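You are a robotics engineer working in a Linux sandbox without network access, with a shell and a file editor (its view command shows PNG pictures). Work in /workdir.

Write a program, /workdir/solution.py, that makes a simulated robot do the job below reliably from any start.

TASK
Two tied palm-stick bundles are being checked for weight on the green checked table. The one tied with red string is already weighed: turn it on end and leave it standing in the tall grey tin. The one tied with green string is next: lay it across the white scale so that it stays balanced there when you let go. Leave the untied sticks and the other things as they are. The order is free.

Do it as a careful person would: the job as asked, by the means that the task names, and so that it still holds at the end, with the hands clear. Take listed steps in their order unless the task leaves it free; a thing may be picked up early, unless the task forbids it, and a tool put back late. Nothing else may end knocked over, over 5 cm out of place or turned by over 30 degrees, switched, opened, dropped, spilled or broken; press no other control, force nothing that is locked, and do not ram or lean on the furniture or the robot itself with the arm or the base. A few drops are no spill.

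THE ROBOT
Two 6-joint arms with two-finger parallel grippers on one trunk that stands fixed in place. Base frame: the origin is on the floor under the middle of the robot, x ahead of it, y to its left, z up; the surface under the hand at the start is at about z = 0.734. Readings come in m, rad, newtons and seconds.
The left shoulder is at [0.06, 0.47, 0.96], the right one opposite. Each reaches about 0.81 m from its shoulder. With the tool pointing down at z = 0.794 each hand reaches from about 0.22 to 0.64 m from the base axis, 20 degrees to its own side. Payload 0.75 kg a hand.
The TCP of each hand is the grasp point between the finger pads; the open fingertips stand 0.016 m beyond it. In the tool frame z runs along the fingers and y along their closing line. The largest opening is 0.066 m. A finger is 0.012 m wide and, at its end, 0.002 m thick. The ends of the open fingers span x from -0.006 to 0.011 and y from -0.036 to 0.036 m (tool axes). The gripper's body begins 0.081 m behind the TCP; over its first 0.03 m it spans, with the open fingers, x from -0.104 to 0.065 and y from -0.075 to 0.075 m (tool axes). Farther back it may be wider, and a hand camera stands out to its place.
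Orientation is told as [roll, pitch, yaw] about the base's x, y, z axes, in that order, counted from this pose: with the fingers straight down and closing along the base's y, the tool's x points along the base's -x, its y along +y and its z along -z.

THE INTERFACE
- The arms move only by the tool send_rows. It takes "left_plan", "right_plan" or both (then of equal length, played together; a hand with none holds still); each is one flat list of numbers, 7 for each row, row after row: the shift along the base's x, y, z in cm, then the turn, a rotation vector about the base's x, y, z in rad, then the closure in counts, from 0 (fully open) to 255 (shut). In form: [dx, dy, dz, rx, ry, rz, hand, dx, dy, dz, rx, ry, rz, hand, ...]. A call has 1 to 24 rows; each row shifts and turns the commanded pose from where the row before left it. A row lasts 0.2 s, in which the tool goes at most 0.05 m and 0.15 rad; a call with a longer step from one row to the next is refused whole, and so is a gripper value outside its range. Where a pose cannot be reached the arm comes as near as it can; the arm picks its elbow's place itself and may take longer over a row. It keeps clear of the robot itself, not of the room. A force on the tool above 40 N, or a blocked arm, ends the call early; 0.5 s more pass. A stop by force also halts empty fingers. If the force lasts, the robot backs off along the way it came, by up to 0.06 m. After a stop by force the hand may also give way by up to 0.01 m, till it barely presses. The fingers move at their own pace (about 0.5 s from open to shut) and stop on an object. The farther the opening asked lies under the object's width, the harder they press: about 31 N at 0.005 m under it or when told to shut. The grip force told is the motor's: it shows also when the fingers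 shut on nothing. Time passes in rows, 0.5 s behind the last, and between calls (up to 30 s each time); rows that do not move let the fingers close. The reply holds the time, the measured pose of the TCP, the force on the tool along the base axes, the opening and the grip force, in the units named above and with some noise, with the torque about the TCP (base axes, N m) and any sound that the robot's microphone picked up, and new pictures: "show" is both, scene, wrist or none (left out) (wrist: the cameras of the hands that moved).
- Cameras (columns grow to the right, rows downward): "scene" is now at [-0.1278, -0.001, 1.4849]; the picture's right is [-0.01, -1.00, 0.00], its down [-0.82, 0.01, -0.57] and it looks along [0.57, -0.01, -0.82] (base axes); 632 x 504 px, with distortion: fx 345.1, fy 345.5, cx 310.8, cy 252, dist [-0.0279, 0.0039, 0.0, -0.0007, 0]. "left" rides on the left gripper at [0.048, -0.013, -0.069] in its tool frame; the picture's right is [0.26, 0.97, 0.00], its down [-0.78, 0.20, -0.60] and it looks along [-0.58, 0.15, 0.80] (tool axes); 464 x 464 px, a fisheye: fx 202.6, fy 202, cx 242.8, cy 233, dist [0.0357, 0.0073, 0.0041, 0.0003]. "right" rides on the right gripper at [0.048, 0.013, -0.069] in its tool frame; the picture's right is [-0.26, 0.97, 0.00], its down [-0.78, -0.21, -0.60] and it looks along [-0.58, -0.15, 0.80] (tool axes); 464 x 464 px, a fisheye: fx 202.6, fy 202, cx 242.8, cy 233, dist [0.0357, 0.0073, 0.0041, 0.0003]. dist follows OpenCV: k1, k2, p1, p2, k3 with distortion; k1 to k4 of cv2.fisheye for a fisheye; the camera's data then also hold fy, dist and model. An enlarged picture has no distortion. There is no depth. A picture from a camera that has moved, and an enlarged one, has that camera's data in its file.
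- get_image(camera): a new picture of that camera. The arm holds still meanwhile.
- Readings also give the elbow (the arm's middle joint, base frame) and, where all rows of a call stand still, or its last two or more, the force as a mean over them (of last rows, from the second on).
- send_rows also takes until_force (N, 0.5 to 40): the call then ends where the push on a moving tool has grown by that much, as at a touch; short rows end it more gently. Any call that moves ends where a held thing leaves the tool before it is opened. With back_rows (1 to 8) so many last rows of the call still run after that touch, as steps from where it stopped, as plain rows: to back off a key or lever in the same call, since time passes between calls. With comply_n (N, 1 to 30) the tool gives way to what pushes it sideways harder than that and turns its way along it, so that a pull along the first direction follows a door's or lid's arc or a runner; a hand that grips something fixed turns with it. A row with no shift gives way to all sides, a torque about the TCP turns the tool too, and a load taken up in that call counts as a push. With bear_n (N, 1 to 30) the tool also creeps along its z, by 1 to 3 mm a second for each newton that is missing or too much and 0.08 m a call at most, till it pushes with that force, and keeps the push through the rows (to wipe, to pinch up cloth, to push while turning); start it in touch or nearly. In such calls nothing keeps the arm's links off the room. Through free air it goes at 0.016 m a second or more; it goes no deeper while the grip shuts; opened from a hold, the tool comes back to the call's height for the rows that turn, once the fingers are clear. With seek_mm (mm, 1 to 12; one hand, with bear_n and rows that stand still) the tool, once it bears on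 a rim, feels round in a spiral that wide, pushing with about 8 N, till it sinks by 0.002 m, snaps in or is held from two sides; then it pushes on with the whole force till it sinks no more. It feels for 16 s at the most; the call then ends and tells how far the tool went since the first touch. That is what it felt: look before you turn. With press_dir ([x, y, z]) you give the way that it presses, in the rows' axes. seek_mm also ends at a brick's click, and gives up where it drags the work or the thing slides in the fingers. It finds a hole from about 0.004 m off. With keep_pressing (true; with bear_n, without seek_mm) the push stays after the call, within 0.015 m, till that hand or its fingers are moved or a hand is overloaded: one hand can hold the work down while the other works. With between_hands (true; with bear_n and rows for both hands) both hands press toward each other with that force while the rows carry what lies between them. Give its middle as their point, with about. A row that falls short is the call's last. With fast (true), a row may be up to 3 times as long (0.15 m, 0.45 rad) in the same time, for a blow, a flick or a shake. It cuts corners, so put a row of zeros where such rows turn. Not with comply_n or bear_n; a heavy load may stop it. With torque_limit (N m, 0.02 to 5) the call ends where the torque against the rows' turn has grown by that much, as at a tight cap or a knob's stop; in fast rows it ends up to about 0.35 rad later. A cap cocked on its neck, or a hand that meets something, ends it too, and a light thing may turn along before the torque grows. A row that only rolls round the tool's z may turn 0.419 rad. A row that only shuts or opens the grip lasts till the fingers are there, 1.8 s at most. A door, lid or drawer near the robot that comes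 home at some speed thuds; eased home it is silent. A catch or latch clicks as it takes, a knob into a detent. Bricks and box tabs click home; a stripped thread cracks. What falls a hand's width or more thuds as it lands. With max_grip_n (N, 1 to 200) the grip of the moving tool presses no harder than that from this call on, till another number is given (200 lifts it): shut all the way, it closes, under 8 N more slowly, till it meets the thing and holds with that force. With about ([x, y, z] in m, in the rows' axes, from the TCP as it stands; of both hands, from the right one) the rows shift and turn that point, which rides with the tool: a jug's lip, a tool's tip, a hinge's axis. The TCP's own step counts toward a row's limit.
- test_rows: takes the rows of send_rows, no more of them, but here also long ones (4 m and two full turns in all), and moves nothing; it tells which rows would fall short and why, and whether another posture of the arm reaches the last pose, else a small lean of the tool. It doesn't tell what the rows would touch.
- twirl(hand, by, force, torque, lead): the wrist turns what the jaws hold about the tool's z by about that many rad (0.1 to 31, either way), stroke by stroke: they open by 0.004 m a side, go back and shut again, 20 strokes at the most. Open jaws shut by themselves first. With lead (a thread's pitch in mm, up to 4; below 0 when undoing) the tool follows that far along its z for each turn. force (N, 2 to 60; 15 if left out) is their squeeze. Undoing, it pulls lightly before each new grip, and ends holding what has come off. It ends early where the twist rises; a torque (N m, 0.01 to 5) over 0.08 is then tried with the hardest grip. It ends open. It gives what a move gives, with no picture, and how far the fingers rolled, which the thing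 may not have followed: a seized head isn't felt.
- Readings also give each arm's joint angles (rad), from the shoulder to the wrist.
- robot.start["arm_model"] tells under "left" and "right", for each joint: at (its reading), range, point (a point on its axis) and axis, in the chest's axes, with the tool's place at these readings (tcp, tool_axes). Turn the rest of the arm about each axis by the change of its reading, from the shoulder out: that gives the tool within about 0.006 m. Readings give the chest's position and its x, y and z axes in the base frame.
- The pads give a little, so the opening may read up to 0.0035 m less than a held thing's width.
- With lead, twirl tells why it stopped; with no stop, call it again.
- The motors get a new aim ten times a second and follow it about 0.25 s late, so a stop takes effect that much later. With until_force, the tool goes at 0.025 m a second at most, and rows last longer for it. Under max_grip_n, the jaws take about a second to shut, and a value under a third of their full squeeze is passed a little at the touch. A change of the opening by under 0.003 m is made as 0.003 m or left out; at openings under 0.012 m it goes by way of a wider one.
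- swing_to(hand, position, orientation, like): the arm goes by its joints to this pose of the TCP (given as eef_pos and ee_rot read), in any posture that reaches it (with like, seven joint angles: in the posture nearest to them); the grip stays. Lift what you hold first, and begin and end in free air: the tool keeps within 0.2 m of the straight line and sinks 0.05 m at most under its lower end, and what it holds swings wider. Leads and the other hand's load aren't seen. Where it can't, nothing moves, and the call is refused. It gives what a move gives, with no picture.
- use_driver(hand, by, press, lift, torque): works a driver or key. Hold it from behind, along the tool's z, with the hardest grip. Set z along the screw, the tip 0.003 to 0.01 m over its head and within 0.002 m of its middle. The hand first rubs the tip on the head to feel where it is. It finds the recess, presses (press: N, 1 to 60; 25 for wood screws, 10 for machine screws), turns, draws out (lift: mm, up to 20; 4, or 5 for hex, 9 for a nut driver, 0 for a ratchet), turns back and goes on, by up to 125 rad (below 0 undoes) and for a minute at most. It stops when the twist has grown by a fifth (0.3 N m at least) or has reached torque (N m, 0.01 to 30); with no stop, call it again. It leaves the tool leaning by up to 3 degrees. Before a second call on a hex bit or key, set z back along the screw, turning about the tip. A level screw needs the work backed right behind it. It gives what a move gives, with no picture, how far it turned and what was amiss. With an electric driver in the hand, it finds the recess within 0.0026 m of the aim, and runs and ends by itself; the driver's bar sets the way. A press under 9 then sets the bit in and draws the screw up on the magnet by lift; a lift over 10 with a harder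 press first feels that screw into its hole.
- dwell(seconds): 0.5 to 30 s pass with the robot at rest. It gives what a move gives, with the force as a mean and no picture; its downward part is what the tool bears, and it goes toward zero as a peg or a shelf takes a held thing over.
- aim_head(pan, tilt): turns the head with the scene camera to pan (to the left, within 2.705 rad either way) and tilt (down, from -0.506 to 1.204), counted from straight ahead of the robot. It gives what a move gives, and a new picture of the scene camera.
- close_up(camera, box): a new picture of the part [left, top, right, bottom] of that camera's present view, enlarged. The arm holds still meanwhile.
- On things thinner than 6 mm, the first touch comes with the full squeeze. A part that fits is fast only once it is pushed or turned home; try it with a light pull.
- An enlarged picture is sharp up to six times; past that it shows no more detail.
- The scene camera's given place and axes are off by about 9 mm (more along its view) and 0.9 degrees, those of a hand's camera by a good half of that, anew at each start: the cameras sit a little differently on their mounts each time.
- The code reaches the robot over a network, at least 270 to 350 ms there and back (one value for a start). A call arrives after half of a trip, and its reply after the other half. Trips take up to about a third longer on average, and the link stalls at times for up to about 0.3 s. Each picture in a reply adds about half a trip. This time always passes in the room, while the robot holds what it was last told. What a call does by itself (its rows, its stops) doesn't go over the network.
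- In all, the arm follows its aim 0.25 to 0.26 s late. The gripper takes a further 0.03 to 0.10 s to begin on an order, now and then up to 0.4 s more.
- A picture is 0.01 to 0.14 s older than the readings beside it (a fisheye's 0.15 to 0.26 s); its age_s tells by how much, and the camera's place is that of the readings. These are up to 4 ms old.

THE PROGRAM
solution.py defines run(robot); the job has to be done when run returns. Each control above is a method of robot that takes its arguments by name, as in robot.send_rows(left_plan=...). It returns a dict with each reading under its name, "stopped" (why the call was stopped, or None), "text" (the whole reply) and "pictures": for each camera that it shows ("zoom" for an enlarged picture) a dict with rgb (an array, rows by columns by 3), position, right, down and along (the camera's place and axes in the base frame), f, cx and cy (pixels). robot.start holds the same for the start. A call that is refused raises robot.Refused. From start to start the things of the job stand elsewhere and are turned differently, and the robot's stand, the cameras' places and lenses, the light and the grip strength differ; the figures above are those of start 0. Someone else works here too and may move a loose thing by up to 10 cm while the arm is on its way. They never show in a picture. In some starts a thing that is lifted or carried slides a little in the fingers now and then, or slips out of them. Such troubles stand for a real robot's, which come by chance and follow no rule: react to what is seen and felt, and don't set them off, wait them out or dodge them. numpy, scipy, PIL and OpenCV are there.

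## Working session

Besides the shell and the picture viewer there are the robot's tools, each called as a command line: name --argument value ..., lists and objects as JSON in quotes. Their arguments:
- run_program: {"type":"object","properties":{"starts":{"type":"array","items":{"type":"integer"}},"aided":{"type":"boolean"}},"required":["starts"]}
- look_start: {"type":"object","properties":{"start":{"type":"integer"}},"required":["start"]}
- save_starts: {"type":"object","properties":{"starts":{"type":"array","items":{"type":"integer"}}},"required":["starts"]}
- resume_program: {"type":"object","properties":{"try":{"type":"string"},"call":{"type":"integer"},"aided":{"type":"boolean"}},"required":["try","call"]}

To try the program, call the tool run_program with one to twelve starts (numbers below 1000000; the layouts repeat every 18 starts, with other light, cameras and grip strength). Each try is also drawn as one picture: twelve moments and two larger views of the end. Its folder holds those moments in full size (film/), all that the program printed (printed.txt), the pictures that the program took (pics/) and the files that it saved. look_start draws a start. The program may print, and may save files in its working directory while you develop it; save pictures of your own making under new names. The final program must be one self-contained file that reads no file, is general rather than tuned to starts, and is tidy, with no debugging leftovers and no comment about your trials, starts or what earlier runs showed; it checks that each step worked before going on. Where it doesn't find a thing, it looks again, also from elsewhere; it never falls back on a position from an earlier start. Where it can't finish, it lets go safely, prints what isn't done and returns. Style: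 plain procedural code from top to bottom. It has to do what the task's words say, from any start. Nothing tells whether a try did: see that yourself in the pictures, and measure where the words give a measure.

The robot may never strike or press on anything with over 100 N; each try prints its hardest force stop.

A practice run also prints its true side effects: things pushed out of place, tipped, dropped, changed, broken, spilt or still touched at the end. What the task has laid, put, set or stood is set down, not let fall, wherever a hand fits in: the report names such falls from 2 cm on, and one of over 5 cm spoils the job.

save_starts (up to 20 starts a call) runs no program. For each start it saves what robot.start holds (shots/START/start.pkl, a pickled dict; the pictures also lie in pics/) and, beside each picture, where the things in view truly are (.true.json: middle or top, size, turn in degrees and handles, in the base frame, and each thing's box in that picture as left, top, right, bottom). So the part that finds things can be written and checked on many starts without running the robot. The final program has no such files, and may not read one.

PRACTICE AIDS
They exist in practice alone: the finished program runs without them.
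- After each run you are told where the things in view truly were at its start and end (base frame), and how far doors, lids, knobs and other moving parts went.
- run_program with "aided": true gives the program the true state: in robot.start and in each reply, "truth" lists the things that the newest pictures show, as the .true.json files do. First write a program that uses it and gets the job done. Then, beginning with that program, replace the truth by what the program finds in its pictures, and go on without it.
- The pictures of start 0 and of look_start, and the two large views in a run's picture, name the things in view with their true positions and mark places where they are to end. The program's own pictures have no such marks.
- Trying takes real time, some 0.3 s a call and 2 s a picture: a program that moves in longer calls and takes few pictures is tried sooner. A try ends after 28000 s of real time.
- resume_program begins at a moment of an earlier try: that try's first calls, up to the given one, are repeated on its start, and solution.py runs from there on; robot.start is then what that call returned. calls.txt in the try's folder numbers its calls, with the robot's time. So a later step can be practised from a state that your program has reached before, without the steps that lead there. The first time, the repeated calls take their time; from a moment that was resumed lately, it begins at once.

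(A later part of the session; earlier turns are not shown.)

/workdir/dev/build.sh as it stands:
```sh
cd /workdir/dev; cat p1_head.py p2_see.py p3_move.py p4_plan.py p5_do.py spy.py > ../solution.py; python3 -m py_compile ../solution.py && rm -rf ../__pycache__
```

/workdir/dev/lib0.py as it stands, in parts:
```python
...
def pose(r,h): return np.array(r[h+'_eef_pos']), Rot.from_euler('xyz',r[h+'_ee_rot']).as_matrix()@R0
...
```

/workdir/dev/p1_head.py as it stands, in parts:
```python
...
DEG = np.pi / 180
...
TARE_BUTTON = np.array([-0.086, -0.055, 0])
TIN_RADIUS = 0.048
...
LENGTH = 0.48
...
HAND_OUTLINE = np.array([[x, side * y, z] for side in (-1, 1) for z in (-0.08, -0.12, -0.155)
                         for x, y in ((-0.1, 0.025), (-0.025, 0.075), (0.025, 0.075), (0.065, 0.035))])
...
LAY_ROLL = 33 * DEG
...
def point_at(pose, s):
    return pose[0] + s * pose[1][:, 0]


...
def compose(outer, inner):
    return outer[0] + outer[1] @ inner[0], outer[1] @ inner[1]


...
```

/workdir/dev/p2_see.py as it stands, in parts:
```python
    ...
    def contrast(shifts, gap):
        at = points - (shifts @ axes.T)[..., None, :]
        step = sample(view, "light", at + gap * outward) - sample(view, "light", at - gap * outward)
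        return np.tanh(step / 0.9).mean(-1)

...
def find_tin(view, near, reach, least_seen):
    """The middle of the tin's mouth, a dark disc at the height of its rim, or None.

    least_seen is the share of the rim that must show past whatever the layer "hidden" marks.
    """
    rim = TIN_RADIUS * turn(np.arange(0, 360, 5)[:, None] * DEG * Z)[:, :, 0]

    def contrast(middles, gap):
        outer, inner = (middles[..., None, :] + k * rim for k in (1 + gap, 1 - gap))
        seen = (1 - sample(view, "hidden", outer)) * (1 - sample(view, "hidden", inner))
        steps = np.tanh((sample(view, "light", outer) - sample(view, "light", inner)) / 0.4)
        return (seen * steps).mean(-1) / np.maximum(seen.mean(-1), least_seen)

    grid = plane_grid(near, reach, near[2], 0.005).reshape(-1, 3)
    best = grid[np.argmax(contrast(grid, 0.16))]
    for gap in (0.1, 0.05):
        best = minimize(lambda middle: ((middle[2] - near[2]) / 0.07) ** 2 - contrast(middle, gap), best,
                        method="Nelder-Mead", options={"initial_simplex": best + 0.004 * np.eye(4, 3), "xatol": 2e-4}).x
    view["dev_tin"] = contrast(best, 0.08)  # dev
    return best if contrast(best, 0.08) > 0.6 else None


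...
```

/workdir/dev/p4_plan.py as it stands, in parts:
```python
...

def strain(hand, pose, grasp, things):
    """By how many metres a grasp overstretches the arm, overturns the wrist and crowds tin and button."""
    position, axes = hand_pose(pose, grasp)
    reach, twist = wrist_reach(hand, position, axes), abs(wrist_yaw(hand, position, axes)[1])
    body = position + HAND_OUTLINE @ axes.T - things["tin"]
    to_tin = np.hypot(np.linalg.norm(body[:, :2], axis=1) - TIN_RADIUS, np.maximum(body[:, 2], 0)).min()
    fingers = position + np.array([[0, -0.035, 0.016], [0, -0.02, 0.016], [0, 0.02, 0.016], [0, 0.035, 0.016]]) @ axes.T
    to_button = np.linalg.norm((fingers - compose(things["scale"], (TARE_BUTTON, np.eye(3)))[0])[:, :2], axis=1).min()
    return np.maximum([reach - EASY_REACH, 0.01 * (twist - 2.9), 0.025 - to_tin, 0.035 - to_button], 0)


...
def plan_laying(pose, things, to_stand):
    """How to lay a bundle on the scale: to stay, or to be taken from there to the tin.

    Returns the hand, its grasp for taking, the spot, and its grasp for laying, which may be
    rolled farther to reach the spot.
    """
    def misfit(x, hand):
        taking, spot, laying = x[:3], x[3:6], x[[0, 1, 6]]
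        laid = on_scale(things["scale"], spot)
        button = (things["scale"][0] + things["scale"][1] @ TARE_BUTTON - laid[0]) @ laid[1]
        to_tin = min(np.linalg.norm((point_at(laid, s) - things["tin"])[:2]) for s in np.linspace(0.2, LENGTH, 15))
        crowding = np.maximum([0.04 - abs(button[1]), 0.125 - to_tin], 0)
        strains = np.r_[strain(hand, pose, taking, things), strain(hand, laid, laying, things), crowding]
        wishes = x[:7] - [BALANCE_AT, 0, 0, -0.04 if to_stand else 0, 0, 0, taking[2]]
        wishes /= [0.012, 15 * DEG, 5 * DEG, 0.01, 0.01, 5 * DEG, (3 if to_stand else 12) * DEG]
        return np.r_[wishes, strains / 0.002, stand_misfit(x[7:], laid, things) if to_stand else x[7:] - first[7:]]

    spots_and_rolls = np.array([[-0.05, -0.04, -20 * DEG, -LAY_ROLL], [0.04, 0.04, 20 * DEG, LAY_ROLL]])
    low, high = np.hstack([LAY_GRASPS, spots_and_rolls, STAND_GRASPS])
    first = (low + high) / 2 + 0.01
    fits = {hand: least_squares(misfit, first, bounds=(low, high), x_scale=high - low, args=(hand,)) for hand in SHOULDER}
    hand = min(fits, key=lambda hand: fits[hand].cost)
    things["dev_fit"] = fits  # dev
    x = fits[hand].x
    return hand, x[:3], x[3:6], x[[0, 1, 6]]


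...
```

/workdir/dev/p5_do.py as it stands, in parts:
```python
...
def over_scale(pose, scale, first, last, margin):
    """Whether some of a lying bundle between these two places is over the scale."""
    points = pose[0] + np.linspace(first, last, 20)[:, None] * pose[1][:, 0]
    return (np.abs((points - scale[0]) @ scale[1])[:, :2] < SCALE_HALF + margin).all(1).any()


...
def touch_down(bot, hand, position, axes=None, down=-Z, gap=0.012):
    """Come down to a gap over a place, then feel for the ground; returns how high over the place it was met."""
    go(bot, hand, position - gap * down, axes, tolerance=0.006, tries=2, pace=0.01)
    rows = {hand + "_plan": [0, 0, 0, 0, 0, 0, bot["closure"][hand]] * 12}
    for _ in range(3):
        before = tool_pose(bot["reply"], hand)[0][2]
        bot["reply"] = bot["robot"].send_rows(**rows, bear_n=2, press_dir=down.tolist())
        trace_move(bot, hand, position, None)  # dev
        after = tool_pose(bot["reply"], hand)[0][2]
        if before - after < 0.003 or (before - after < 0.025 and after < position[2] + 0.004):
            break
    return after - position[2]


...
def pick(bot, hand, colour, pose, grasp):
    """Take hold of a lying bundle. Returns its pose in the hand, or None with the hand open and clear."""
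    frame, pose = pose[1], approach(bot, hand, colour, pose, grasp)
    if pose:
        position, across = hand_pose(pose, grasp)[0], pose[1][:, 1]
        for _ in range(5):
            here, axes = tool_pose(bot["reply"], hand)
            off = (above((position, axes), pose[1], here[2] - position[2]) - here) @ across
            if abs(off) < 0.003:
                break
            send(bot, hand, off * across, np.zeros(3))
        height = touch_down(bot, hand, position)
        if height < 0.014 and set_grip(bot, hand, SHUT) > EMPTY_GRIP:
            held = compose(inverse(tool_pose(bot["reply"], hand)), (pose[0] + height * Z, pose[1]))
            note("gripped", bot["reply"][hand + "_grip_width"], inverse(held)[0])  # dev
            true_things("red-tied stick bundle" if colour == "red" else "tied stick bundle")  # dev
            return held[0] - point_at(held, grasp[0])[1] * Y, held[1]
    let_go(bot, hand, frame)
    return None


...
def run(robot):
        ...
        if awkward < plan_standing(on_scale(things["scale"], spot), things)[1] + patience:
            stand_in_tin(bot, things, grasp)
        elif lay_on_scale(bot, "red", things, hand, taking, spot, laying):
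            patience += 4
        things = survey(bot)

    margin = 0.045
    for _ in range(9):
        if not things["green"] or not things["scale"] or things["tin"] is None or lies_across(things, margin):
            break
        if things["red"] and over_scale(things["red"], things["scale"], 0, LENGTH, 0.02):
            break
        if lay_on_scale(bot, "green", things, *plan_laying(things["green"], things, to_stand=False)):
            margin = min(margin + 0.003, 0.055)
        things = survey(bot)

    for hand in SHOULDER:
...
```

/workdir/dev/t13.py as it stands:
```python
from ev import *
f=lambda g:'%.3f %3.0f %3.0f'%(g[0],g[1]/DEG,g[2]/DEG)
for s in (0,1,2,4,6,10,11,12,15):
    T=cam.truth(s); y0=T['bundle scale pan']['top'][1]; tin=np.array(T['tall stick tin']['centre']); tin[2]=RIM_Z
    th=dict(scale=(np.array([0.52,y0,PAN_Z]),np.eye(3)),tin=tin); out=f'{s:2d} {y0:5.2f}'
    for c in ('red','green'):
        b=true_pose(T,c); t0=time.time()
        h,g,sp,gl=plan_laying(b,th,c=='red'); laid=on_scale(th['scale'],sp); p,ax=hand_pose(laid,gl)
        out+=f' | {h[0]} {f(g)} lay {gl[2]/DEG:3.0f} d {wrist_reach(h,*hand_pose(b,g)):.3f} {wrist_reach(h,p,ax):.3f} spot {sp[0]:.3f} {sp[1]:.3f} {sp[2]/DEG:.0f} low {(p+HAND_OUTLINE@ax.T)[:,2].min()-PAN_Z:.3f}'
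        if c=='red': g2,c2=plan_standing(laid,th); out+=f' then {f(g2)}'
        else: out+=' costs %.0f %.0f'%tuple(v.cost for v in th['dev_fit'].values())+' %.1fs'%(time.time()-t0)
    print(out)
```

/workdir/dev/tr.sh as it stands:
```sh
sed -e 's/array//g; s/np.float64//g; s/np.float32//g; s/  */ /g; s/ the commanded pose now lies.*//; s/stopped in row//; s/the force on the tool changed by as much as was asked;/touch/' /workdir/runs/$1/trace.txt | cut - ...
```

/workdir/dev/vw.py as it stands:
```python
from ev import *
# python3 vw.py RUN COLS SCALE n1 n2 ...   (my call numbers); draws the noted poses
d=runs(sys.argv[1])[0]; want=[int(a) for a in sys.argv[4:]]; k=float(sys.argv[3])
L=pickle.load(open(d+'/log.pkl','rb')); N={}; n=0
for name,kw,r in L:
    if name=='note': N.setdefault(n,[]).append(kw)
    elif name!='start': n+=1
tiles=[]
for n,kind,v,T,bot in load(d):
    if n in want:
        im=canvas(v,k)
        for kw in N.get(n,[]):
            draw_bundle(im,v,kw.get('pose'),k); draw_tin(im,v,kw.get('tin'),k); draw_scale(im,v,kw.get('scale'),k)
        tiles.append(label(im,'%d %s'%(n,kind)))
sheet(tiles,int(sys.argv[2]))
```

```bash
cd /workdir; for d in runs/013_*; do echo $d; sh dev/tr.sh $(basename $d) 400 | grep "survey\| stand \| lay \|laid" | sed -e 's/survey head s(.*) t\[/t[/; s/ g((.*)) s/ s/; s/\.\([0-9][0-9][0-9]\)[0-9]*/.\1/g' | cut -c1-130; done; cd dev; python3 vw.py 013_start2 2 0.9 83 114
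```

```text
runs/013_start0
#8 t[ 0.471 -0.277 0.934] r(([ 0.338, -0.059, 0.775]), 2) g(([0.292, 0.112, 0.757]), 10) sFalse [1.17 0.98 0. ]
#8 lay red right [0.237 0.488 0.151] [-0.043 -0.003 0.004] 0.151
#34 t[ 0.458 -0.268 0.933] r(([ 0.224, -0.068, 0.775]), 3) g(([0.28 , 0.121, 0.757]), 10) sFalse [1.14 0.98 0. ]
#34 stand [0.252 0.076 0.035]
#48 t[ 0.474 -0.268 0.933] r(([ 0.241, -0.065, 0.775]), 2) g(([0.295, 0.122, 0.757]), 10) sFalse [1.13 0.98 0. ]
#48 stand [0.251 0.115 0.055]
#84 t[ 0.468 -0.266 0.933] rNone g(([0.289, 0.125, 0.757]), 10) sTrue [1.34 0.78 0.75]
#84 lay green left [ 0.248 0.419 -0.068] [-0.004 0.004 -0.002] -0.464
#99 laid [ 0.281 -0.036 0.775 ] [ 0.281 -0.036 0.775 ]
#113 t[ 0.469 -0.261 0.935] rNone g(([ 0.287, -0.056, 0.775]), 4) sTrue [1.16 0.78 0.74]
runs/013_start11
#8 t[ 0.691 -0.226 0.921] r(([ 0.325, -0.05 , 0.775]), 2) g(([0.262, 0.143, 0.757]), -2) sFalse [1.15 0.98 0. ]
#8 lay red right [0.239 0.488 0.141 ] [-0.043 -0.003 0.003] 0.141
#34 t[ 0.692 -0.232 0.921] r(([ 0.226, -0.062, 0.775]), 2) g(([0.263, 0.137, 0.757]), -2) sFalse [1.13 0.98 0. ]
#34 stand [0.252 0.080 0.039]
#48 t[ 0.699 -0.224 0.921] r(([ 0.235, -0.054, 0.775]), 2) g(([0.27 , 0.144, 0.757]), -2) sFalse [1.13 0.98 0. ]
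#48 stand [0.250 0.127 0.064]
#90 t[ 0.698 -0.228 0.922] rNone g(([0.27 , 0.141, 0.757]), -2) sTrue [1.35 0.77 0.72]
#90 lay green left [ 0.248 0.415 -0.069] [-0.004 0.004 -0.002] -0.469
#105 laid [ 0.270 -0.027 0.775 ] [ 0.270 -0.027 0.775 ]
#119 t[ 0.694 -0.211 0.922 ] rNone g(([ 0.273, -0.02 , 0.775]), 0) sTrue [1.13 0.77 0.72]
runs/013_start2
#8 t[ 0.457 -0.267 0.924] r(([ 0.302, -0.096, 0.775]), 0) g(([0.261, 0.075, 0.757]), 9) sFalse [1.19 0.95 0. ]
#8 lay red right [0.251 0.289 0.027] [-0.04 0. 0. ] 0.027
#21 t[ 0.477 -0.268 0.924] r(([ 0.322, -0.096, 0.775]), 0) g(([0.281, 0.074, 0.757]), 9) sFalse [1.18 0.95 0. ]
#21 lay red right [0.250 0.378 0.035] [-0.04 0. 0. ] 0.035
#48 t[ 0.479 -0.273 0.924] r(([ 0.235, -0.119, 0.775]), 4) g(([0.283, 0.069, 0.757]), 9) sFalse [1.14 0.95 0. ]
#48 stand [0.255 0. 0. ]
#83 t[ 0.474 -0.276 0.925] rNone g(([0.282, 0.072, 0.757]), 9) sTrue [1.37 0.72 0.73]
#83 lay green left [ 0.241 0.488 -0.085] [-0.009 0.011 -0.018] -0.575
#99 laid [ 0.252 -0.073 0.775 ] [ 0.252 -0.073 0.775 ]
#114 t[ 0.466 -0.264 0.924 ] rNone g(([ 0.25 , -0.049, 0.775]), -8) sTrue [1.13 0.73 0.74]
runs/013_start4
#8 t[ 0.676 -0.159 0.934 ] r(([0.34 , 0.046, 0.775]), 0) g(([0.295, 0.219, 0.757]), 10) sFalse [0.98 0.95 0. ]
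#8 lay red left [ 0.237 0.488 -0.174] [-0.05 -0.014 0.017] -0.174
#34 t[ 0.652 -0.167 0.934 ] r(([0.211, 0.031, 0.775]), -2) g(([0.271, 0.21 , 0.757]), 10) sFalse [0.94 0.95 0. ]
#34 stand [0.245 0.250 0.198]
#48 t[ 0.667 -0.159 0.934 ] r(([0.227, 0.038, 0.775]), -2) g(([0.286, 0.219, 0.757]), 10) sFalse [0.95 0.95 0. ]
#48 stand [0.242 0.279 0.261]
#82 t[ 0.668 -0.163 0.934] r(([0.23 , 0.017, 0.775]), 2) g(([0.289, 0.215, 0.757]), 10) sFalse [0.95 0.95 0. ]
#82 stand [0.242 0.279 0.226]
#119 t[ 0.666 -0.161 0.933] rNone g(([0.285, 0.216, 0.757]), 10) sTrue [1.18 0.74 0.69]
#119 lay green left [ 0.252 0.241 -0.026] [-0.001 0.001 -0.001] -0.179
#133 laid [0.264 0.038 0.775 ] [0.264 0.038 0.775 ]
#146 t[ 0.655 -0.171 0.932] rNone g(([0.26 , 0.051, 0.775]), -4) sTrue [0.94 0.74 0.69]
```

View /tmp/a.png

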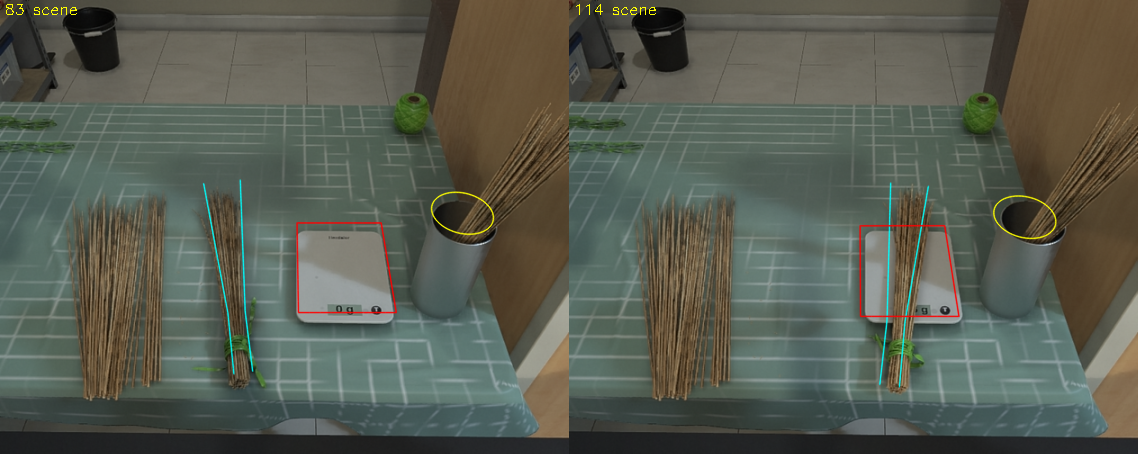

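```bash
cd /workdir; sh dev/tr.sh 013_start4 110 | awk '/^#48 stand/{n++} /^#119 /{n=0} n>=1' | grep -v " t [0-9]\|TRUE tall\|sight" | head -24; echo; sh dev/tr.sh 010_start10 400 | grep -v " t [0-9]\|TRUE\|sight\| up " | sed -e 's/survey head s(.*) t\[/t[/; s/\.\([0-9][0-9][0-9]\)[0-9]*/.\1/g' | cut -c1-120
```

```text
#48 stand [0.2423 0.2793 0.2618]
#51 drift [-0.007 0.004 0. ] 0.574
#53 drift [-0.001 -0. 0. ] 0.573
#55 drift [ 0.001 -0.003 0. ] 0.573
#59 gripped 0.0512 [ 0.2417 -0.0001 0.0078]
 TRUE red-tied stick bundle [0.474, 0.035, 0.774] -92.0 0 [0.754, 0.794]
#63 held 0.98 s 0.247 pitch 17.7 yaw 0.7
 TRUE red-tied stick bundle [0.454, 0.034, 0.865] -93.0 3 [0.844, 0.886]
#67 held 0.97 s 0.250 pitch 23.5 yaw -0.4
 TRUE red-tied stick bundle [0.573, -0.07, 1.272] -100.0 93 [1.027, 1.517]
#82 survey head s(([0.516, 0.042, 0.758]), 0) t[ 0.6689 -0.1631 0.9341] r(([0.23 , 0.017, 0.775]), 2) g(([0.28
#82 stand [0.2425 0.2793 0.2269]
#85 drift [-0.008 0.009 0. ] 0.576
#87 drift [-0.003 0.005 0. ] 0.576
#89 drift [-0.002 0.002 0. ] 0.575
#93 gripped 0.0508 [0.2428 0.0002 0.0066]
 TRUE red-tied stick bundle [0.476, 0.032, 0.774] -88.0 0 [0.754, 0.794]
#96 held 0.95 s 0.249 pitch 16.8 yaw 0.2
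 TRUE red-tied stick bundle [0.46, 0.033, 0.886] -90.0 2 [0.865, 0.907]
#99 held 0.91 s 0.250 pitch 16.4 yaw -0.1
 TRUE red-tied stick bundle [0.574, -0.071, 1.285] -94.0 98 [1.041, 1.53]
#99 tin [ 0.6575 -0.1332 0.9168] 0.83
#102 held 0.91 s 0.253 pitch 16.7 yaw 0.1
 TRUE red-tied stick bundle [0.613, -0.117, 1.222] -96.0 97 [0.977, 1.466]

#8 t[ 0.552 -0.253 0.925] r(([ 0.341, -0.085, 0.775]), 0) g(([0.302, 0.083, 0.757]), 10) sFalse [1.17 0.98 0. ]
#8 lay red right [0.247 0.488 0.064] [-0.041 -0.002 0.001]
#11 drift [-0.001 -0.032 0. ] 0.548
#13 drift [-0.004 -0.028 0. ] 0.548
#21 t[ 0.548 -0.280 0.925] r(([ 0.337, -0.113, 0.775]), 0) g(([0.297, 0.056, 0.757]), 10) sFalse [1.17 0.98 0. ]
#21 lay red right [0.250 0.389 0.034] [-0.04 0. 0. ]
#24 drift [ 0.001 -0.003 0. ] 0.568
#26 drift [-0.003 0.001 0. ] 0.568
#28 drift [-0.002 0.004 0. ] 0.571
#32 gripped 0.052 [0.250 0.003 0.001 ]
#47 t[ 0.546 -0.276 0.925] r(([ 0.239, -0.091, 0.775]), -4) g(([0.295, 0.063, 0.757]), 9) sFalse [1.15 0.98 0. ]
#47 stand [0.255 0. 0. ]
#50 drift [ 0.009 -0.002 0. ] 0.569
#52 drift [ 0.01 -0.001 0. ] 0.57
#54 drift [ 0.011 -0. 0. ] 0.571
#57 gripped 0.053 [ 0.258 0.000 -0.000]
#60 held 0.62 s 0.265 pitch -2.3 yaw -0.2
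#63 held 0.62 s 0.269 pitch -3.0 yaw -0.5
#63 tin [ 0.559 -0.300 0.934 ] 0.75
#66 held 0.76 s 0.267 pitch -2.9 yaw -0.2
#66 tin [ 0.556 -0.293 0.929] 0.99
#69 tin [ 0.556 -0.284 0.930] 0.99
#71 tin [ 0.554 -0.272 0.933] 0.98
#73 tin [ 0.550 -0.265 0.938] 0.89
#82 t[ 0.554 -0.276 0.927] rNone g(([0.306, 0.06 , 0.757]), 10) sTrue [1.34 0.77 0.69]
#82 balance [ 0.006 0.216 -0.001 ]
#82 lay green left [ 0.237 0.488 -0.174] [-0.05 0.04 -0.349]
#85 drift [-0.022 0.003 0. ] 0.502
#88 drift [-0.024 0.005 0. ] 0.499
#91 drift [-0.03 0.005 0. ] 0.495
#99 t[ 0.524 -0.271 0.927] rNone g(([0.275, 0.067, 0.757]), 9) sTrue [1.34 0.77 0.69]
#99 balance [ 0.008 0.213 -0.001 ]
#99 lay green left [ 0.237 0.488 -0.174] [-0.032 0.04 -0.331]
#102 drift [0.008 0.002 0. ] 0.501
#104 drift [0.008 0.004 0. ] 0.5
#106 drift [-0. 0.003 0. ] 0.495
#109 gripped 0.050 [0.238 0.000 0.005]
#113 laid [0.244 0.020 0.775 ] [0.244 0.020 0.775 ]
#129 t[ 0.524 -0.267 0.927] rNone g(([0.236, 0.013, 0.775]), -20) sTrue [1. 0.77 0.69]
#129 balance [-0.041 0.030 0.017 ]
#129 lay green right [0.254 0.084 0.007] [-0.000 -0.000 0.001]
#132 drift [ 0.033 -0.009 0. ] 0.584
#134 drift [ 0.027 -0.008 0. ] 0.58
#142 t[ 0.551 -0.275 0.927] rNone g(([ 0.262, -0.006, 0.775]), -17) sTrue [0.99 0.77 0.69]
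#142 balance [-0.035 0.031 0.017 ]
#142 lay green right [0.253 0.158 0.031 ] [ 0. 0. -0.]
#145 drift [ 0.003 -0.006 0. ] 0.57
#147 drift [-0.004 -0.003 0. ] 0.567
#149 drift [-0.004 -0.001 0. ] 0.569
#153 gripped 0.052 [0.251 0.005 0.000]
#168 t[ 0.547 -0.276 0.927] rNone g(([ 0.285, -0.095, 0.775]), -4) sTrue [1.15 0.77 0.69]
#168 balance [-0.002 -0.005 0.017 ]
#168 balance [-0.002 -0.005 0.017 ]
```

```bash
cd /workdir/dev; python3 - <<'EOF'
s=open('p5_do.py').read()
s=s.replace('''    for _ in range(3):
        before = tool_pose''','''    for _ in range(5):
        before = tool_pose''')
s=s.replace('''        if before - after < 0.003 or (before - after < 0.025 and after < position[2] + 0.004):''','''        if before - after < 0.006:''')
s=s.replace('''if not things["green"] or not things["scale"] or things["tin"] is None or lies_across''','''if not things["green"] or not things["scale"] or lies_across''')
open('p5_do.py','w').write(s)
s=open('p2_see.py').read()
s=s.replace('return best if contrast(best, 0.08) > 0.6 else None','return best if contrast(best, 0.08) > 0.58 else None')
open('p2_see.py','w').write(s)
s=open('p4_plan.py').read()
s=s.replace('''def strain(''','''def room_to_tin(points, things):
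    if things["tin"] is None:
        return 1.0
    offsets = points - things["tin"]
    return np.hypot(np.linalg.norm(offsets[:, :2], axis=1) - TIN_RADIUS, np.maximum(offsets[:, 2], 0)).min()


def tare_button(things):
    return things["scale"][0] + things["scale"][1] @ TARE_BUTTON


def strain(''')
s=s.replace('''    body = position + HAND_OUTLINE @ axes.T - things["tin"]
    to_tin = np.hypot(np.linalg.norm(body[:, :2], axis=1) - TIN_RADIUS, np.maximum(body[:, 2], 0)).min()
''','''    to_tin = room_to_tin(position + HAND_OUTLINE @ axes.T, things)
''')
s=s.replace('compose(things["scale"], (TARE_BUTTON, np.eye(3)))[0])[:, :2]','tare_button(things))[:, :2]')
s=s.replace('''        button = (things["scale"][0] + things["scale"][1] @ TARE_BUTTON - laid[0]) @ laid[1]
        to_tin = min(np.linalg.norm((point_at(laid, s) - things["tin"])[:2]) for s in np.linspace(0.2, LENGTH, 15))
        crowding = np.maximum([0.04 - abs(button[1]), 0.125 - to_tin], 0)''','''        to_button = abs((tare_button(things) - laid[0]) @ laid[1][:, 1])
        to_tin = room_to_tin(point_at(laid, np.linspace(0.2, LENGTH, 15)[:, None]), things)
        crowding = np.maximum([0.04 - to_button, 0.075 - to_tin], 0)''')
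s=s.replace('[[-0.05, -0.04, -20 * DEG, -LAY_ROLL]','[[-0.06, -0.04, -20 * DEG, -LAY_ROLL]')
open('p4_plan.py','w').write(s)
s=open('p5_do.py').read()
s=s.replace('pose[0] + np.linspace(first, last, 20)[:, None] * pose[1][:, 0]','point_at(pose, np.linspace(first, last, 20)[:, None])')
open('p5_do.py','w').write(s)
EOF
python3 t13.py | cut -c1-130 | sed -n '1,4p'; sh build.sh
```

```text
 0 -0.05 | r 0.238  28   9 lay   9 d 0.573 0.505 spot -0.044 -0.004 0 low 0.042 then 0.251   7   4 | l 0.249  24  -4 lay -27 d 0.4
 1 -0.10 | r 0.250  24   2 lay   2 d 0.572 0.506 spot -0.040 -0.000 0 low 0.050 then 0.255   0   0 | l 0.238  28  -5 lay -33 d 0.5
 2 -0.10 | r 0.250  24   2 lay   2 d 0.572 0.506 spot -0.040 -0.000 0 low 0.050 then 0.255   0   0 | l 0.238  28  -5 lay -33 d 0.5
 4  0.05 | l 0.238  28  -9 lay  -9 d 0.573 0.514 spot -0.056 -0.014 1 low 0.042 then 0.239  16  15 | l 0.252  14  -2 lay -10 d 0.4
```

run_program --starts '[21,22,23,26,27,31,32,33,34,35]' --aided true

```text
start 21: the program ran to its end; ended at 271 s after 162 calls; force stops 0; side effects: none; picture: runs/014_start21/film.png
truly, at the start (base frame, m): red-tied stick bundle middle [0.574, -0.1, 0.775], turned -90.0 degrees; tall stick tin middle [0.508, -0.32, 0.836], turned -90.0 degrees; tied stick bundle middle [0.526, 0.125, 0.759], turned -81.0 degrees; bundle scale pan top [0.538, -0.1, 0.758], turned -90.0 degrees; raffia tail middle [0.322, 0.049, 0.749]; bundle scale tare button middle [0.434, -0.155, 0.759], slid to -0.0 (shut 0.0, open 0.002); raffia tail middle [0.328, 0.118, 0.743]; raffia tail middle [0.418, 0.063, 0.748]; bundle scale middle [0.52, -0.1, 0.749], turned -90.0 degrees
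truly, at the end (base frame, m): red-tied stick bundle middle [0.46, -0.325, 0.98], turned -88.0 degrees; tall stick tin middle [0.508, -0.32, 0.836], turned -90.0 degrees; tied stick bundle middle [0.521, -0.071, 0.775], turned -89.0 degrees; bundle scale pan top [0.538, -0.098, 0.758], turned -90.0 degrees; palm stick middle [0.479, 0.344, 0.753], turned -77.0 degrees; palm stick middle [0.478, 0.349, 0.75], turned -95.0 degrees; palm stick middle [0.468, 0.362, 0.745], turned -76.0 degrees; palm stick middle [0.471, 0.365, 0.749], turned -72.0 degrees; palm stick middle [0.477, 0.308, 0.752], turned -81.0 degrees; palm stick middle [0.481, 0.316, 0.754], turned -80.0 degrees; palm stick middle [0.483, 0.328, 0.754], turned -77.0 degrees; palm stick middle [0.474, 0.327, 0.747], turned -78.0 degrees; palm stick middle [0.484, 0.35, 0.748], turned -75.0 degrees; palm stick middle [0.476, 0.313, 0.751], turned -82.0 degrees; palm stick middle [0.488, 0.324, 0.75], turned -81.0 degrees; palm stick middle [0.487, 0.378, 0.746], turned -72.0 degrees
truly, parts that move: bundle scale tare button slides from 0 (shut) to 2 (open) mm: -0 at the start, -0 to -0 on the way, -0 at the end

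start 22: the program ran to its end; ended at 196 s after 120 calls; force stops 0; side effects: none; picture: runs/014_start22/film.png
truly, at the start (base frame, m): red-tied stick bundle middle [0.574, 0.05, 0.775], turned -90.0 degrees; tall stick tin middle [0.664, -0.153, 0.835], turned -66.0 degrees; tied stick bundle middle [0.526, 0.275, 0.759], turned -81.0 degrees; bundle scale pan top [0.538, 0.05, 0.758], turned -90.0 degrees; raffia tail middle [0.322, 0.199, 0.749]; raffia tail middle [0.418, 0.213, 0.748]; raffia tail middle [0.328, 0.268, 0.743]; bundle scale tare button middle [0.434, -0.005, 0.759], slid to -0.0 (shut 0.0, open 0.002); bundle scale middle [0.52, 0.05, 0.749], turned -90.0 degrees
truly, at the end (base frame, m): red-tied stick bundle middle [0.623, -0.153, 0.985], turned -102.0 degrees; tall stick tin middle [0.664, -0.153, 0.835], turned -66.0 degrees; tied stick bundle middle [0.516, 0.067, 0.775], turned -95.0 degrees; bundle scale pan top [0.538, 0.051, 0.758], turned -90.0 degrees; palm stick middle [0.477, 0.458, 0.752], turned -81.0 degrees; palm stick middle [0.481, 0.466, 0.754], turned -80.0 degrees; palm stick middle [0.473, 0.445, 0.747], turned -81.0 degrees; palm stick middle [0.479, 0.494, 0.753], turned -77.0 degrees; palm stick middle [0.476, 0.463, 0.751], turned -82.0 degrees; palm stick middle [0.483, 0.478, 0.754], turned -77.0 degrees; palm stick middle [0.482, 0.456, 0.745], turned -82.0 degrees; palm stick middle [0.48, 0.464, 0.745], turned -80.0 degrees; palm stick middle [0.474, 0.477, 0.747], turned -78.0 degrees; palm stick middle [0.478, 0.499, 0.75], turned -95.0 degrees; palm stick middle [0.497, 0.458, 0.75], turned -83.0 degrees; palm stick middle [0.488, 0.474, 0.751], turned -81.0 degrees
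truly, parts that move: bundle scale tare button slides from 0 (shut) to 2 (open) mm: -0 at the start, -0 to -0 on the way, -0 at the end

start 23: the program ran to its end; ended at 187 s after 109 calls; force stops 0; side effects: none; picture: runs/014_start23/film.png
truly, at the start (base frame, m): red-tied stick bundle middle [0.574, -0.05, 0.775], turned -90.0 degrees; tall stick tin middle [0.542, -0.221, 0.835], turned 78.0 degrees; tied stick bundle middle [0.526, 0.175, 0.759], turned -81.0 degrees; bundle scale pan top [0.538, -0.05, 0.758], turned -90.0 degrees; raffia tail middle [0.322, 0.099, 0.749]; raffia tail middle [0.328, 0.168, 0.743]; raffia tail middle [0.418, 0.113, 0.748]; bundle scale tare button middle [0.434, -0.105, 0.759], slid to -0.0 (shut 0.0, open 0.002)
truly, at the end (base frame, m): red-tied stick bundle middle [0.495, -0.211, 0.978], turned -102.0 degrees; tall stick tin middle [0.542, -0.221, 0.835], turned 78.0 degrees; tied stick bundle middle [0.513, -0.042, 0.775], turned -94.0 degrees; bundle scale pan top [0.538, -0.05, 0.758], turned -90.0 degrees; palm stick middle [0.479, 0.394, 0.753], turned -77.0 degrees; palm stick middle [0.477, 0.358, 0.752], turned -81.0 degrees; palm stick middle [0.479, 0.399, 0.75], turned -95.0 degrees; palm stick middle [0.481, 0.366, 0.754], turned -80.0 degrees; palm stick middle [0.483, 0.378, 0.754], turned -77.0 degrees; palm stick middle [0.468, 0.412, 0.745], turned -76.0 degrees; palm stick middle [0.471, 0.415, 0.749], turned -72.0 degrees; palm stick middle [0.474, 0.377, 0.747], turned -78.0 degrees; palm stick middle [0.476, 0.363, 0.751], turned -82.0 degrees; palm stick middle [0.488, 0.374, 0.751], turned -81.0 degrees; palm stick middle [0.474, 0.345, 0.747], turned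 -81.0 degrees; palm stick middle [0.484, 0.4, 0.748], turned -75.0 degrees
truly, parts that move: bundle scale tare button slides from 0 (shut) to 2 (open) mm: -0 at the start, -0 to -0 on the way, -0 at the end

start 26: the program ran to its end; ended at 216 s after 130 calls; force stops 0; side effects: none; picture: runs/014_start26/film.png
truly, at the start (base frame, m): red-tied stick bundle middle [0.574, -0.05, 0.775], turned -90.0 degrees; tall stick tin middle [0.583, -0.23, 0.835], turned 151.0 degrees; tied stick bundle middle [0.526, 0.175, 0.759], turned -81.0 degrees; bundle scale pan top [0.538, -0.05, 0.758], turned -90.0 degrees; raffia tail middle [0.322, 0.099, 0.749]; raffia tail middle [0.328, 0.168, 0.743]; raffia tail middle [0.418, 0.113, 0.748]; bundle scale tare button middle [0.434, -0.105, 0.759], slid to -0.0 (shut 0.0, open 0.002); bundle scale middle [0.52, -0.05, 0.749], turned -90.0 degrees
truly, at the end (base frame, m): red-tied stick bundle middle [0.536, -0.218, 0.978], turned -105.0 degrees; tall stick tin middle [0.583, -0.23, 0.835], turned 151.0 degrees; tied stick bundle middle [0.51, -0.033, 0.775], turned -89.0 degrees; bundle scale pan top [0.538, -0.049, 0.758], turned -90.0 degrees; palm stick middle [0.479, 0.394, 0.753], turned -77.0 degrees; palm stick middle [0.477, 0.358, 0.752], turned -81.0 degrees; palm stick middle [0.479, 0.399, 0.75], turned -95.0 degrees; palm stick middle [0.481, 0.366, 0.754], turned -80.0 degrees; palm stick middle [0.483, 0.378, 0.754], turned -77.0 degrees; palm stick middle [0.468, 0.412, 0.745], turned -76.0 degrees; palm stick middle [0.471, 0.415, 0.749], turned -72.0 degrees; palm stick middle [0.474, 0.377, 0.747], turned -78.0 degrees; palm stick middle [0.476, 0.363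, 0.751], turned -82.0 degrees; palm stick middle [0.488, 0.374, 0.751], turned -81.0 degrees; palm stick middle [0.474, 0.345, 0.747], turned -81.0 degrees; palm stick middle [0.484, 0.4, 0.748], turned -75.0 degrees
truly, parts that move: bundle scale tare button slides from 0 (shut) to 2 (open) mm: -0 at the start, -0 to -0 on the way, -0 at the end

start 27: the program ran to its end; ended at 197 s after 119 calls; force stops 0; side effects: none; picture: runs/014_start27/film.png
truly, at the start (base frame, m): red-tied stick bundle middle [0.574, -0.1, 0.775], turned -90.0 degrees; tall stick tin middle [0.503, -0.287, 0.835], turned -13.0 degrees; tied stick bundle middle [0.526, 0.125, 0.759], turned -81.0 degrees; bundle scale pan top [0.538, -0.1, 0.758], turned -90.0 degrees; raffia tail middle [0.322, 0.049, 0.749]; raffia tail middle [0.328, 0.118, 0.743]; bundle scale tare button middle [0.434, -0.155, 0.759], slid to -0.0 (shut 0.0, open 0.002); raffia tail middle [0.418, 0.063, 0.748]; bundle scale middle [0.52, -0.1, 0.749], turned -90.0 degrees
truly, at the end (base frame, m): red-tied stick bundle middle [0.462, -0.28, 0.984], turned -98.0 degrees; tall stick tin middle [0.503, -0.287, 0.835], turned -13.0 degrees; tied stick bundle middle [0.523, -0.076, 0.775], turned -95.0 degrees; bundle scale pan top [0.538, -0.1, 0.758], turned -90.0 degrees; palm stick middle [0.479, 0.344, 0.753], turned -77.0 degrees; palm stick middle [0.478, 0.349, 0.75], turned -95.0 degrees; palm stick middle [0.468, 0.362, 0.745], turned -76.0 degrees; palm stick middle [0.471, 0.365, 0.749], turned -72.0 degrees; palm stick middle [0.477, 0.308, 0.752], turned -81.0 degrees; palm stick middle [0.481, 0.316, 0.754], turned -80.0 degrees; palm stick middle [0.483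, 0.328, 0.754], turned -77.0 degrees; palm stick middle [0.474, 0.327, 0.747], turned -78.0 degrees; palm stick middle [0.484, 0.35, 0.748], turned -75.0 degrees; palm stick middle [0.476, 0.313, 0.751], turned -82.0 degrees; palm stick middle [0.488, 0.324, 0.751], turned -81.0 degrees; palm stick middle [0.494, 0.361, 0.748], turned -74.0 degrees
truly, parts that move: bundle scale tare button slides from 0 (shut) to 2 (open) mm: -0 at the start, -0 to -0 on the way, -0 at the end

start 31: the program ran to its end; ended at 221 s after 134 calls; force stops 0; side effects: none; picture: runs/014_start31/film.png
truly, at the start (base frame, m): red-tied stick bundle middle [0.574, -0.05, 0.775], turned -90.0 degrees; tall stick tin middle [0.548, -0.252, 0.835], turned -70.0 degrees; tied stick bundle middle [0.526, 0.175, 0.759], turned -81.0 degrees; bundle scale pan top [0.538, -0.05, 0.758], turned -90.0 degrees; raffia tail middle [0.322, 0.099, 0.749]; raffia tail middle [0.328, 0.168, 0.743]; raffia tail middle [0.418, 0.113, 0.748]; bundle scale tare button middle [0.434, -0.105, 0.759], slid to -0.0 (shut 0.0, open 0.002)
truly, at the end (base frame, m): red-tied stick bundle middle [0.5, -0.246, 0.978], turned -94.0 degrees; tall stick tin middle [0.548, -0.252, 0.835], turned -70.0 degrees; tied stick bundle middle [0.524, -0.036, 0.775], turned -92.0 degrees; bundle scale pan top [0.537, -0.049, 0.758], turned -90.0 degrees; palm stick middle [0.479, 0.394, 0.753], turned -77.0 degrees; palm stick middle [0.477, 0.358, 0.752], turned -81.0 degrees; palm stick middle [0.479, 0.399, 0.75], turned -95.0 degrees; palm stick middle [0.481, 0.366, 0.754], turned -80.0 degrees; palm stick middle [0.483, 0.378, 0.754], turned -77.0 degrees; palm stick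 middle [0.468, 0.412, 0.745], turned -76.0 degrees; palm stick middle [0.471, 0.415, 0.749], turned -72.0 degrees; palm stick middle [0.474, 0.377, 0.747], turned -78.0 degrees; palm stick middle [0.476, 0.363, 0.751], turned -82.0 degrees; palm stick middle [0.488, 0.374, 0.751], turned -81.0 degrees; palm stick middle [0.474, 0.345, 0.747], turned -81.0 degrees; palm stick middle [0.484, 0.4, 0.748], turned -75.0 degrees
truly, parts that move: bundle scale tare button slides from 0 (shut) to 2 (open) mm: -0 at the start, -0 to -0 on the way, -0 at the end

start 32: the program ran to its end; ended at 194 s after 111 calls; force stops 1, the hardest at 40 N; side effects: none; picture: runs/014_start32/film.png
truly, at the start (base frame, m): red-tied stick bundle middle [0.574, -0.05, 0.775], turned -90.0 degrees; tall stick tin middle [0.516, -0.222, 0.835], turned -58.0 degrees; tied stick bundle middle [0.526, 0.175, 0.759], turned -81.0 degrees; bundle scale pan top [0.538, -0.05, 0.758], turned -90.0 degrees; raffia tail middle [0.322, 0.099, 0.749]; raffia tail middle [0.328, 0.168, 0.743]; bundle scale tare button middle [0.434, -0.105, 0.759], slid to -0.0 (shut 0.0, open 0.002); raffia tail middle [0.418, 0.113, 0.748]; bundle scale middle [0.52, -0.05, 0.749], turned -90.0 degrees
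truly, at the end (base frame, m): red-tied stick bundle middle [0.473, -0.22, 0.983], turned -107.0 degrees; tall stick tin middle [0.516, -0.222, 0.835], turned -58.0 degrees; tied stick bundle middle [0.519, -0.034, 0.775], turned -93.0 degrees; bundle scale pan top [0.538, -0.049, 0.758], turned -90.0 degrees; palm stick middle [0.479, 0.394, 0.753], turned -77.0 degrees; palm stick middle [0.477, 0.358, 0.752], turned -81.0 degrees; palm stick middle [0.481, 0.366, 0.754], turned -80.0 degrees; palm stick middle [0.478, 0.399, 0.75], turned -95.0 degrees; palm stick middle [0.483, 0.378, 0.754], turned -77.0 degrees; palm stick middle [0.474, 0.377, 0.747], turned -78.0 degrees; palm stick middle [0.476, 0.363, 0.751], turned -82.0 degrees; palm stick middle [0.468, 0.412, 0.745], turned -76.0 degrees; palm stick middle [0.471, 0.415, 0.749], turned -72.0 degrees; palm stick middle [0.473, 0.345, 0.747], turned -81.0 degrees; palm stick middle [0.488, 0.374, 0.751], turned -81.0 degrees; palm stick middle [0.48, 0.364, 0.745], turned -80.0 degrees
truly, parts that move: bundle scale tare button slides from 0 (shut) to 2 (open) mm: -0 at the start, -0 to -0 on the way, -0 at the end

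start 33: the program ran to its end; ended at 172 s after 104 calls; force stops 0; side effects: none; picture: runs/014_start33/film.png
truly, at the start (base frame, m): red-tied stick bundle middle [0.574, -0.1, 0.775], turned -90.0 degrees; tall stick tin middle [0.59, -0.316, 0.836], turned 66.0 degrees; tied stick bundle middle [0.501, 0.082, 0.759], turned -91.0 degrees; bundle scale pan top [0.538, -0.1, 0.758], turned -90.0 degrees; raffia tail middle [0.305, 0.109, 0.743]; raffia tail middle [0.294, 0.054, 0.738]; raffia tail middle [0.384, 0.04, 0.748]; bundle scale tare button middle [0.434, -0.155, 0.759], slid to -0.0 (shut 0.0, open 0.002)
truly, at the end (base frame, m): red-tied stick bundle middle [0.552, -0.325, 0.985], turned -99.0 degrees; tall stick tin middle [0.589, -0.316, 0.836], turned 66.0 degrees; tied stick bundle middle [0.514, -0.07, 0.775], turned -88.0 degrees; bundle scale pan top [0.538, -0.1, 0.758], turned -90.0 degrees; palm stick middle [0.479, 0.344, 0.753], turned -77.0 degrees; palm stick middle [0.479, 0.349, 0.75], turned -95.0 degrees; palm stick middle [0.468, 0.362, 0.745], turned -76.0 degrees; palm stick middle [0.471, 0.365, 0.749], turned -72.0 degrees; palm stick middle [0.481, 0.316, 0.754], turned -80.0 degrees; palm stick middle [0.477, 0.308, 0.752], turned -81.0 degrees; palm stick middle [0.483, 0.328, 0.754], turned -77.0 degrees; palm stick middle [0.474, 0.327, 0.747], turned -78.0 degrees; palm stick middle [0.484, 0.35, 0.748], turned -75.0 degrees; palm stick middle [0.476, 0.313, 0.751], turned -82.0 degrees; palm stick middle [0.488, 0.324, 0.751], turned -81.0 degrees; palm stick middle [0.487, 0.378, 0.746], turned -72.0 degrees
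truly, parts that move: bundle scale tare button slides from 0 (shut) to 2 (open) mm: -0 at the start, -0 to -0 on the way, -0 at the end

start 34: the program ran to its end; ended at 224 s after 132 calls; force stops 0; side effects: none; picture: runs/014_start34/film.png
truly, at the start (base frame, m): red-tied stick bundle middle [0.574, -0.05, 0.775], turned -90.0 degrees; tall stick tin middle [0.679, -0.257, 0.835], turned 67.0 degrees; tied stick bundle middle [0.526, 0.175, 0.759], turned -81.0 degrees; bundle scale pan top [0.538, -0.05, 0.758], turned -90.0 degrees; raffia tail middle [0.322, 0.099, 0.749]; raffia tail middle [0.328, 0.168, 0.743]; bundle scale tare button middle [0.434, -0.105, 0.759], slid to -0.0 (shut 0.0, open 0.002); raffia tail middle [0.418, 0.113, 0.748]; bundle scale middle [0.52, -0.05, 0.749], turned -90.0 degrees
truly, at the end (base frame, m): red-tied stick bundle middle [0.634, -0.244, 0.978], turned -106.0 degrees; tall stick tin middle [0.679, -0.257, 0.835], turned 67.0 degrees; tied stick bundle middle [0.51, -0.03, 0.775], turned -93.0 degrees; bundle scale pan top [0.538, -0.05, 0.758], turned -90.0 degrees; palm stick middle [0.479, 0.394, 0.753], turned -77.0 degrees; palm stick middle [0.477, 0.358, 0.752], turned -81.0 degrees; palm stick middle [0.481, 0.366, 0.754], turned -80.0 degrees; palm stick middle [0.478, 0.399, 0.75], turned -95.0 degrees; palm stick middle [0.483, 0.378, 0.754], turned -77.0 degrees; palm stick middle [0.468, 0.412, 0.745], turned -76.0 degrees; palm stick middle [0.474, 0.377, 0.747], turned -78.0 degrees; palm stick middle [0.471, 0.415, 0.749], turned -72.0 degrees; palm stick middle [0.476, 0.363, 0.751], turned -82.0 degrees; palm stick middle [0.488, 0.374, 0.751], turned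 -81.0 degrees; palm stick middle [0.473, 0.345, 0.747], turned -81.0 degrees; palm stick middle [0.48, 0.364, 0.745], turned -80.0 degrees
truly, parts that move: bundle scale tare button slides from 0 (shut) to 2 (open) mm: -0 at the start, -0 to -0 on the way, -0 at the end

start 35: the program ran to its end; ended at 202 s after 118 calls; force stops 0; side effects: none; picture: runs/014_start35/film.png
truly, at the start (base frame, m): red-tied stick bundle middle [0.574, -0.05, 0.775], turned -90.0 degrees; tall stick tin middle [0.533, -0.232, 0.835], turned 85.0 degrees; tied stick bundle middle [0.526, 0.175, 0.759], turned -81.0 degrees; bundle scale pan top [0.538, -0.05, 0.758], turned -90.0 degrees; raffia tail middle [0.322, 0.099, 0.749]; raffia tail middle [0.328, 0.168, 0.743]; bundle scale tare button middle [0.434, -0.105, 0.759], slid to -0.0 (shut 0.0, open 0.002); raffia tail middle [0.418, 0.113, 0.748]; bundle scale middle [0.52, -0.05, 0.749], turned -90.0 degrees
truly, at the end (base frame, m): red-tied stick bundle middle [0.485, -0.227, 0.978], turned -95.0 degrees; tall stick tin middle [0.533, -0.232, 0.835], turned 85.0 degrees; tied stick bundle middle [0.528, -0.039, 0.775], turned -90.0 degrees; bundle scale pan top [0.538, -0.05, 0.758], turned -90.0 degrees; palm stick middle [0.479, 0.394, 0.753], turned -77.0 degrees; palm stick middle [0.477, 0.358, 0.752], turned -81.0 degrees; palm stick middle [0.481, 0.366, 0.754], turned -80.0 degrees; palm stick middle [0.478, 0.399, 0.75], turned -95.0 degrees; palm stick middle [0.483, 0.378, 0.754], turned -77.0 degrees; palm stick middle [0.474, 0.377, 0.747], turned -78.0 degrees; palm stick middle [0.468, 0.412, 0.745], turned -76.0 degrees; palm stick middle [0.476, 0.363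, 0.751], turned -82.0 degrees; palm stick middle [0.471, 0.415, 0.749], turned -72.0 degrees; palm stick middle [0.473, 0.345, 0.747], turned -81.0 degrees; palm stick middle [0.488, 0.374, 0.751], turned -81.0 degrees; palm stick middle [0.48, 0.364, 0.745], turned -80.0 degrees
truly, parts that move: bundle scale tare button slides from 0 (shut) to 2 (open) mm: -0 at the start, -0 to -0 on the way, -0 at the end
```

```bash
cd /workdir; ls; ls dev; wc -l dev/p*.py dev/spy.py solution.py; cat dev/build.sh
```

```text
dev
pics
runs
shots
solution.py
start0
build.sh
cam.py
col.py
e1.py
e2.py
e3.py
e4.py
e5.py
ev.py
fing.py
fing2.py
fr.py
kin.py
lib0.py
mont.py
old_p5_009.txt
p1_head.py
p2_see.py
p3_move.py
p4_plan.py
p5_do.py
prof.py
sol_010.py
spy.py
t1.py
t10.py
t11.py
t12.py
t13.py
t14.py
t15.py
t2.py
t3.py
t4.py
t5.py
t6.py
t7.py
t8.py
t9.py
tr.sh
vw.py
  104 dev/p1_head.py
  272 dev/p2_see.py
  102 dev/p3_move.py
   92 dev/p4_plan.py
  295 dev/p5_do.py
   15 dev/prof.py
   39 dev/spy.py
  904 solution.py
 1823 total
cd /workdir/dev; cat p1_head.py p2_see.py p3_move.py p4_plan.py p5_do.py spy.py > ../solution.py; python3 -m py_compile ../solution.py && rm -rf ../__pycache__
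```

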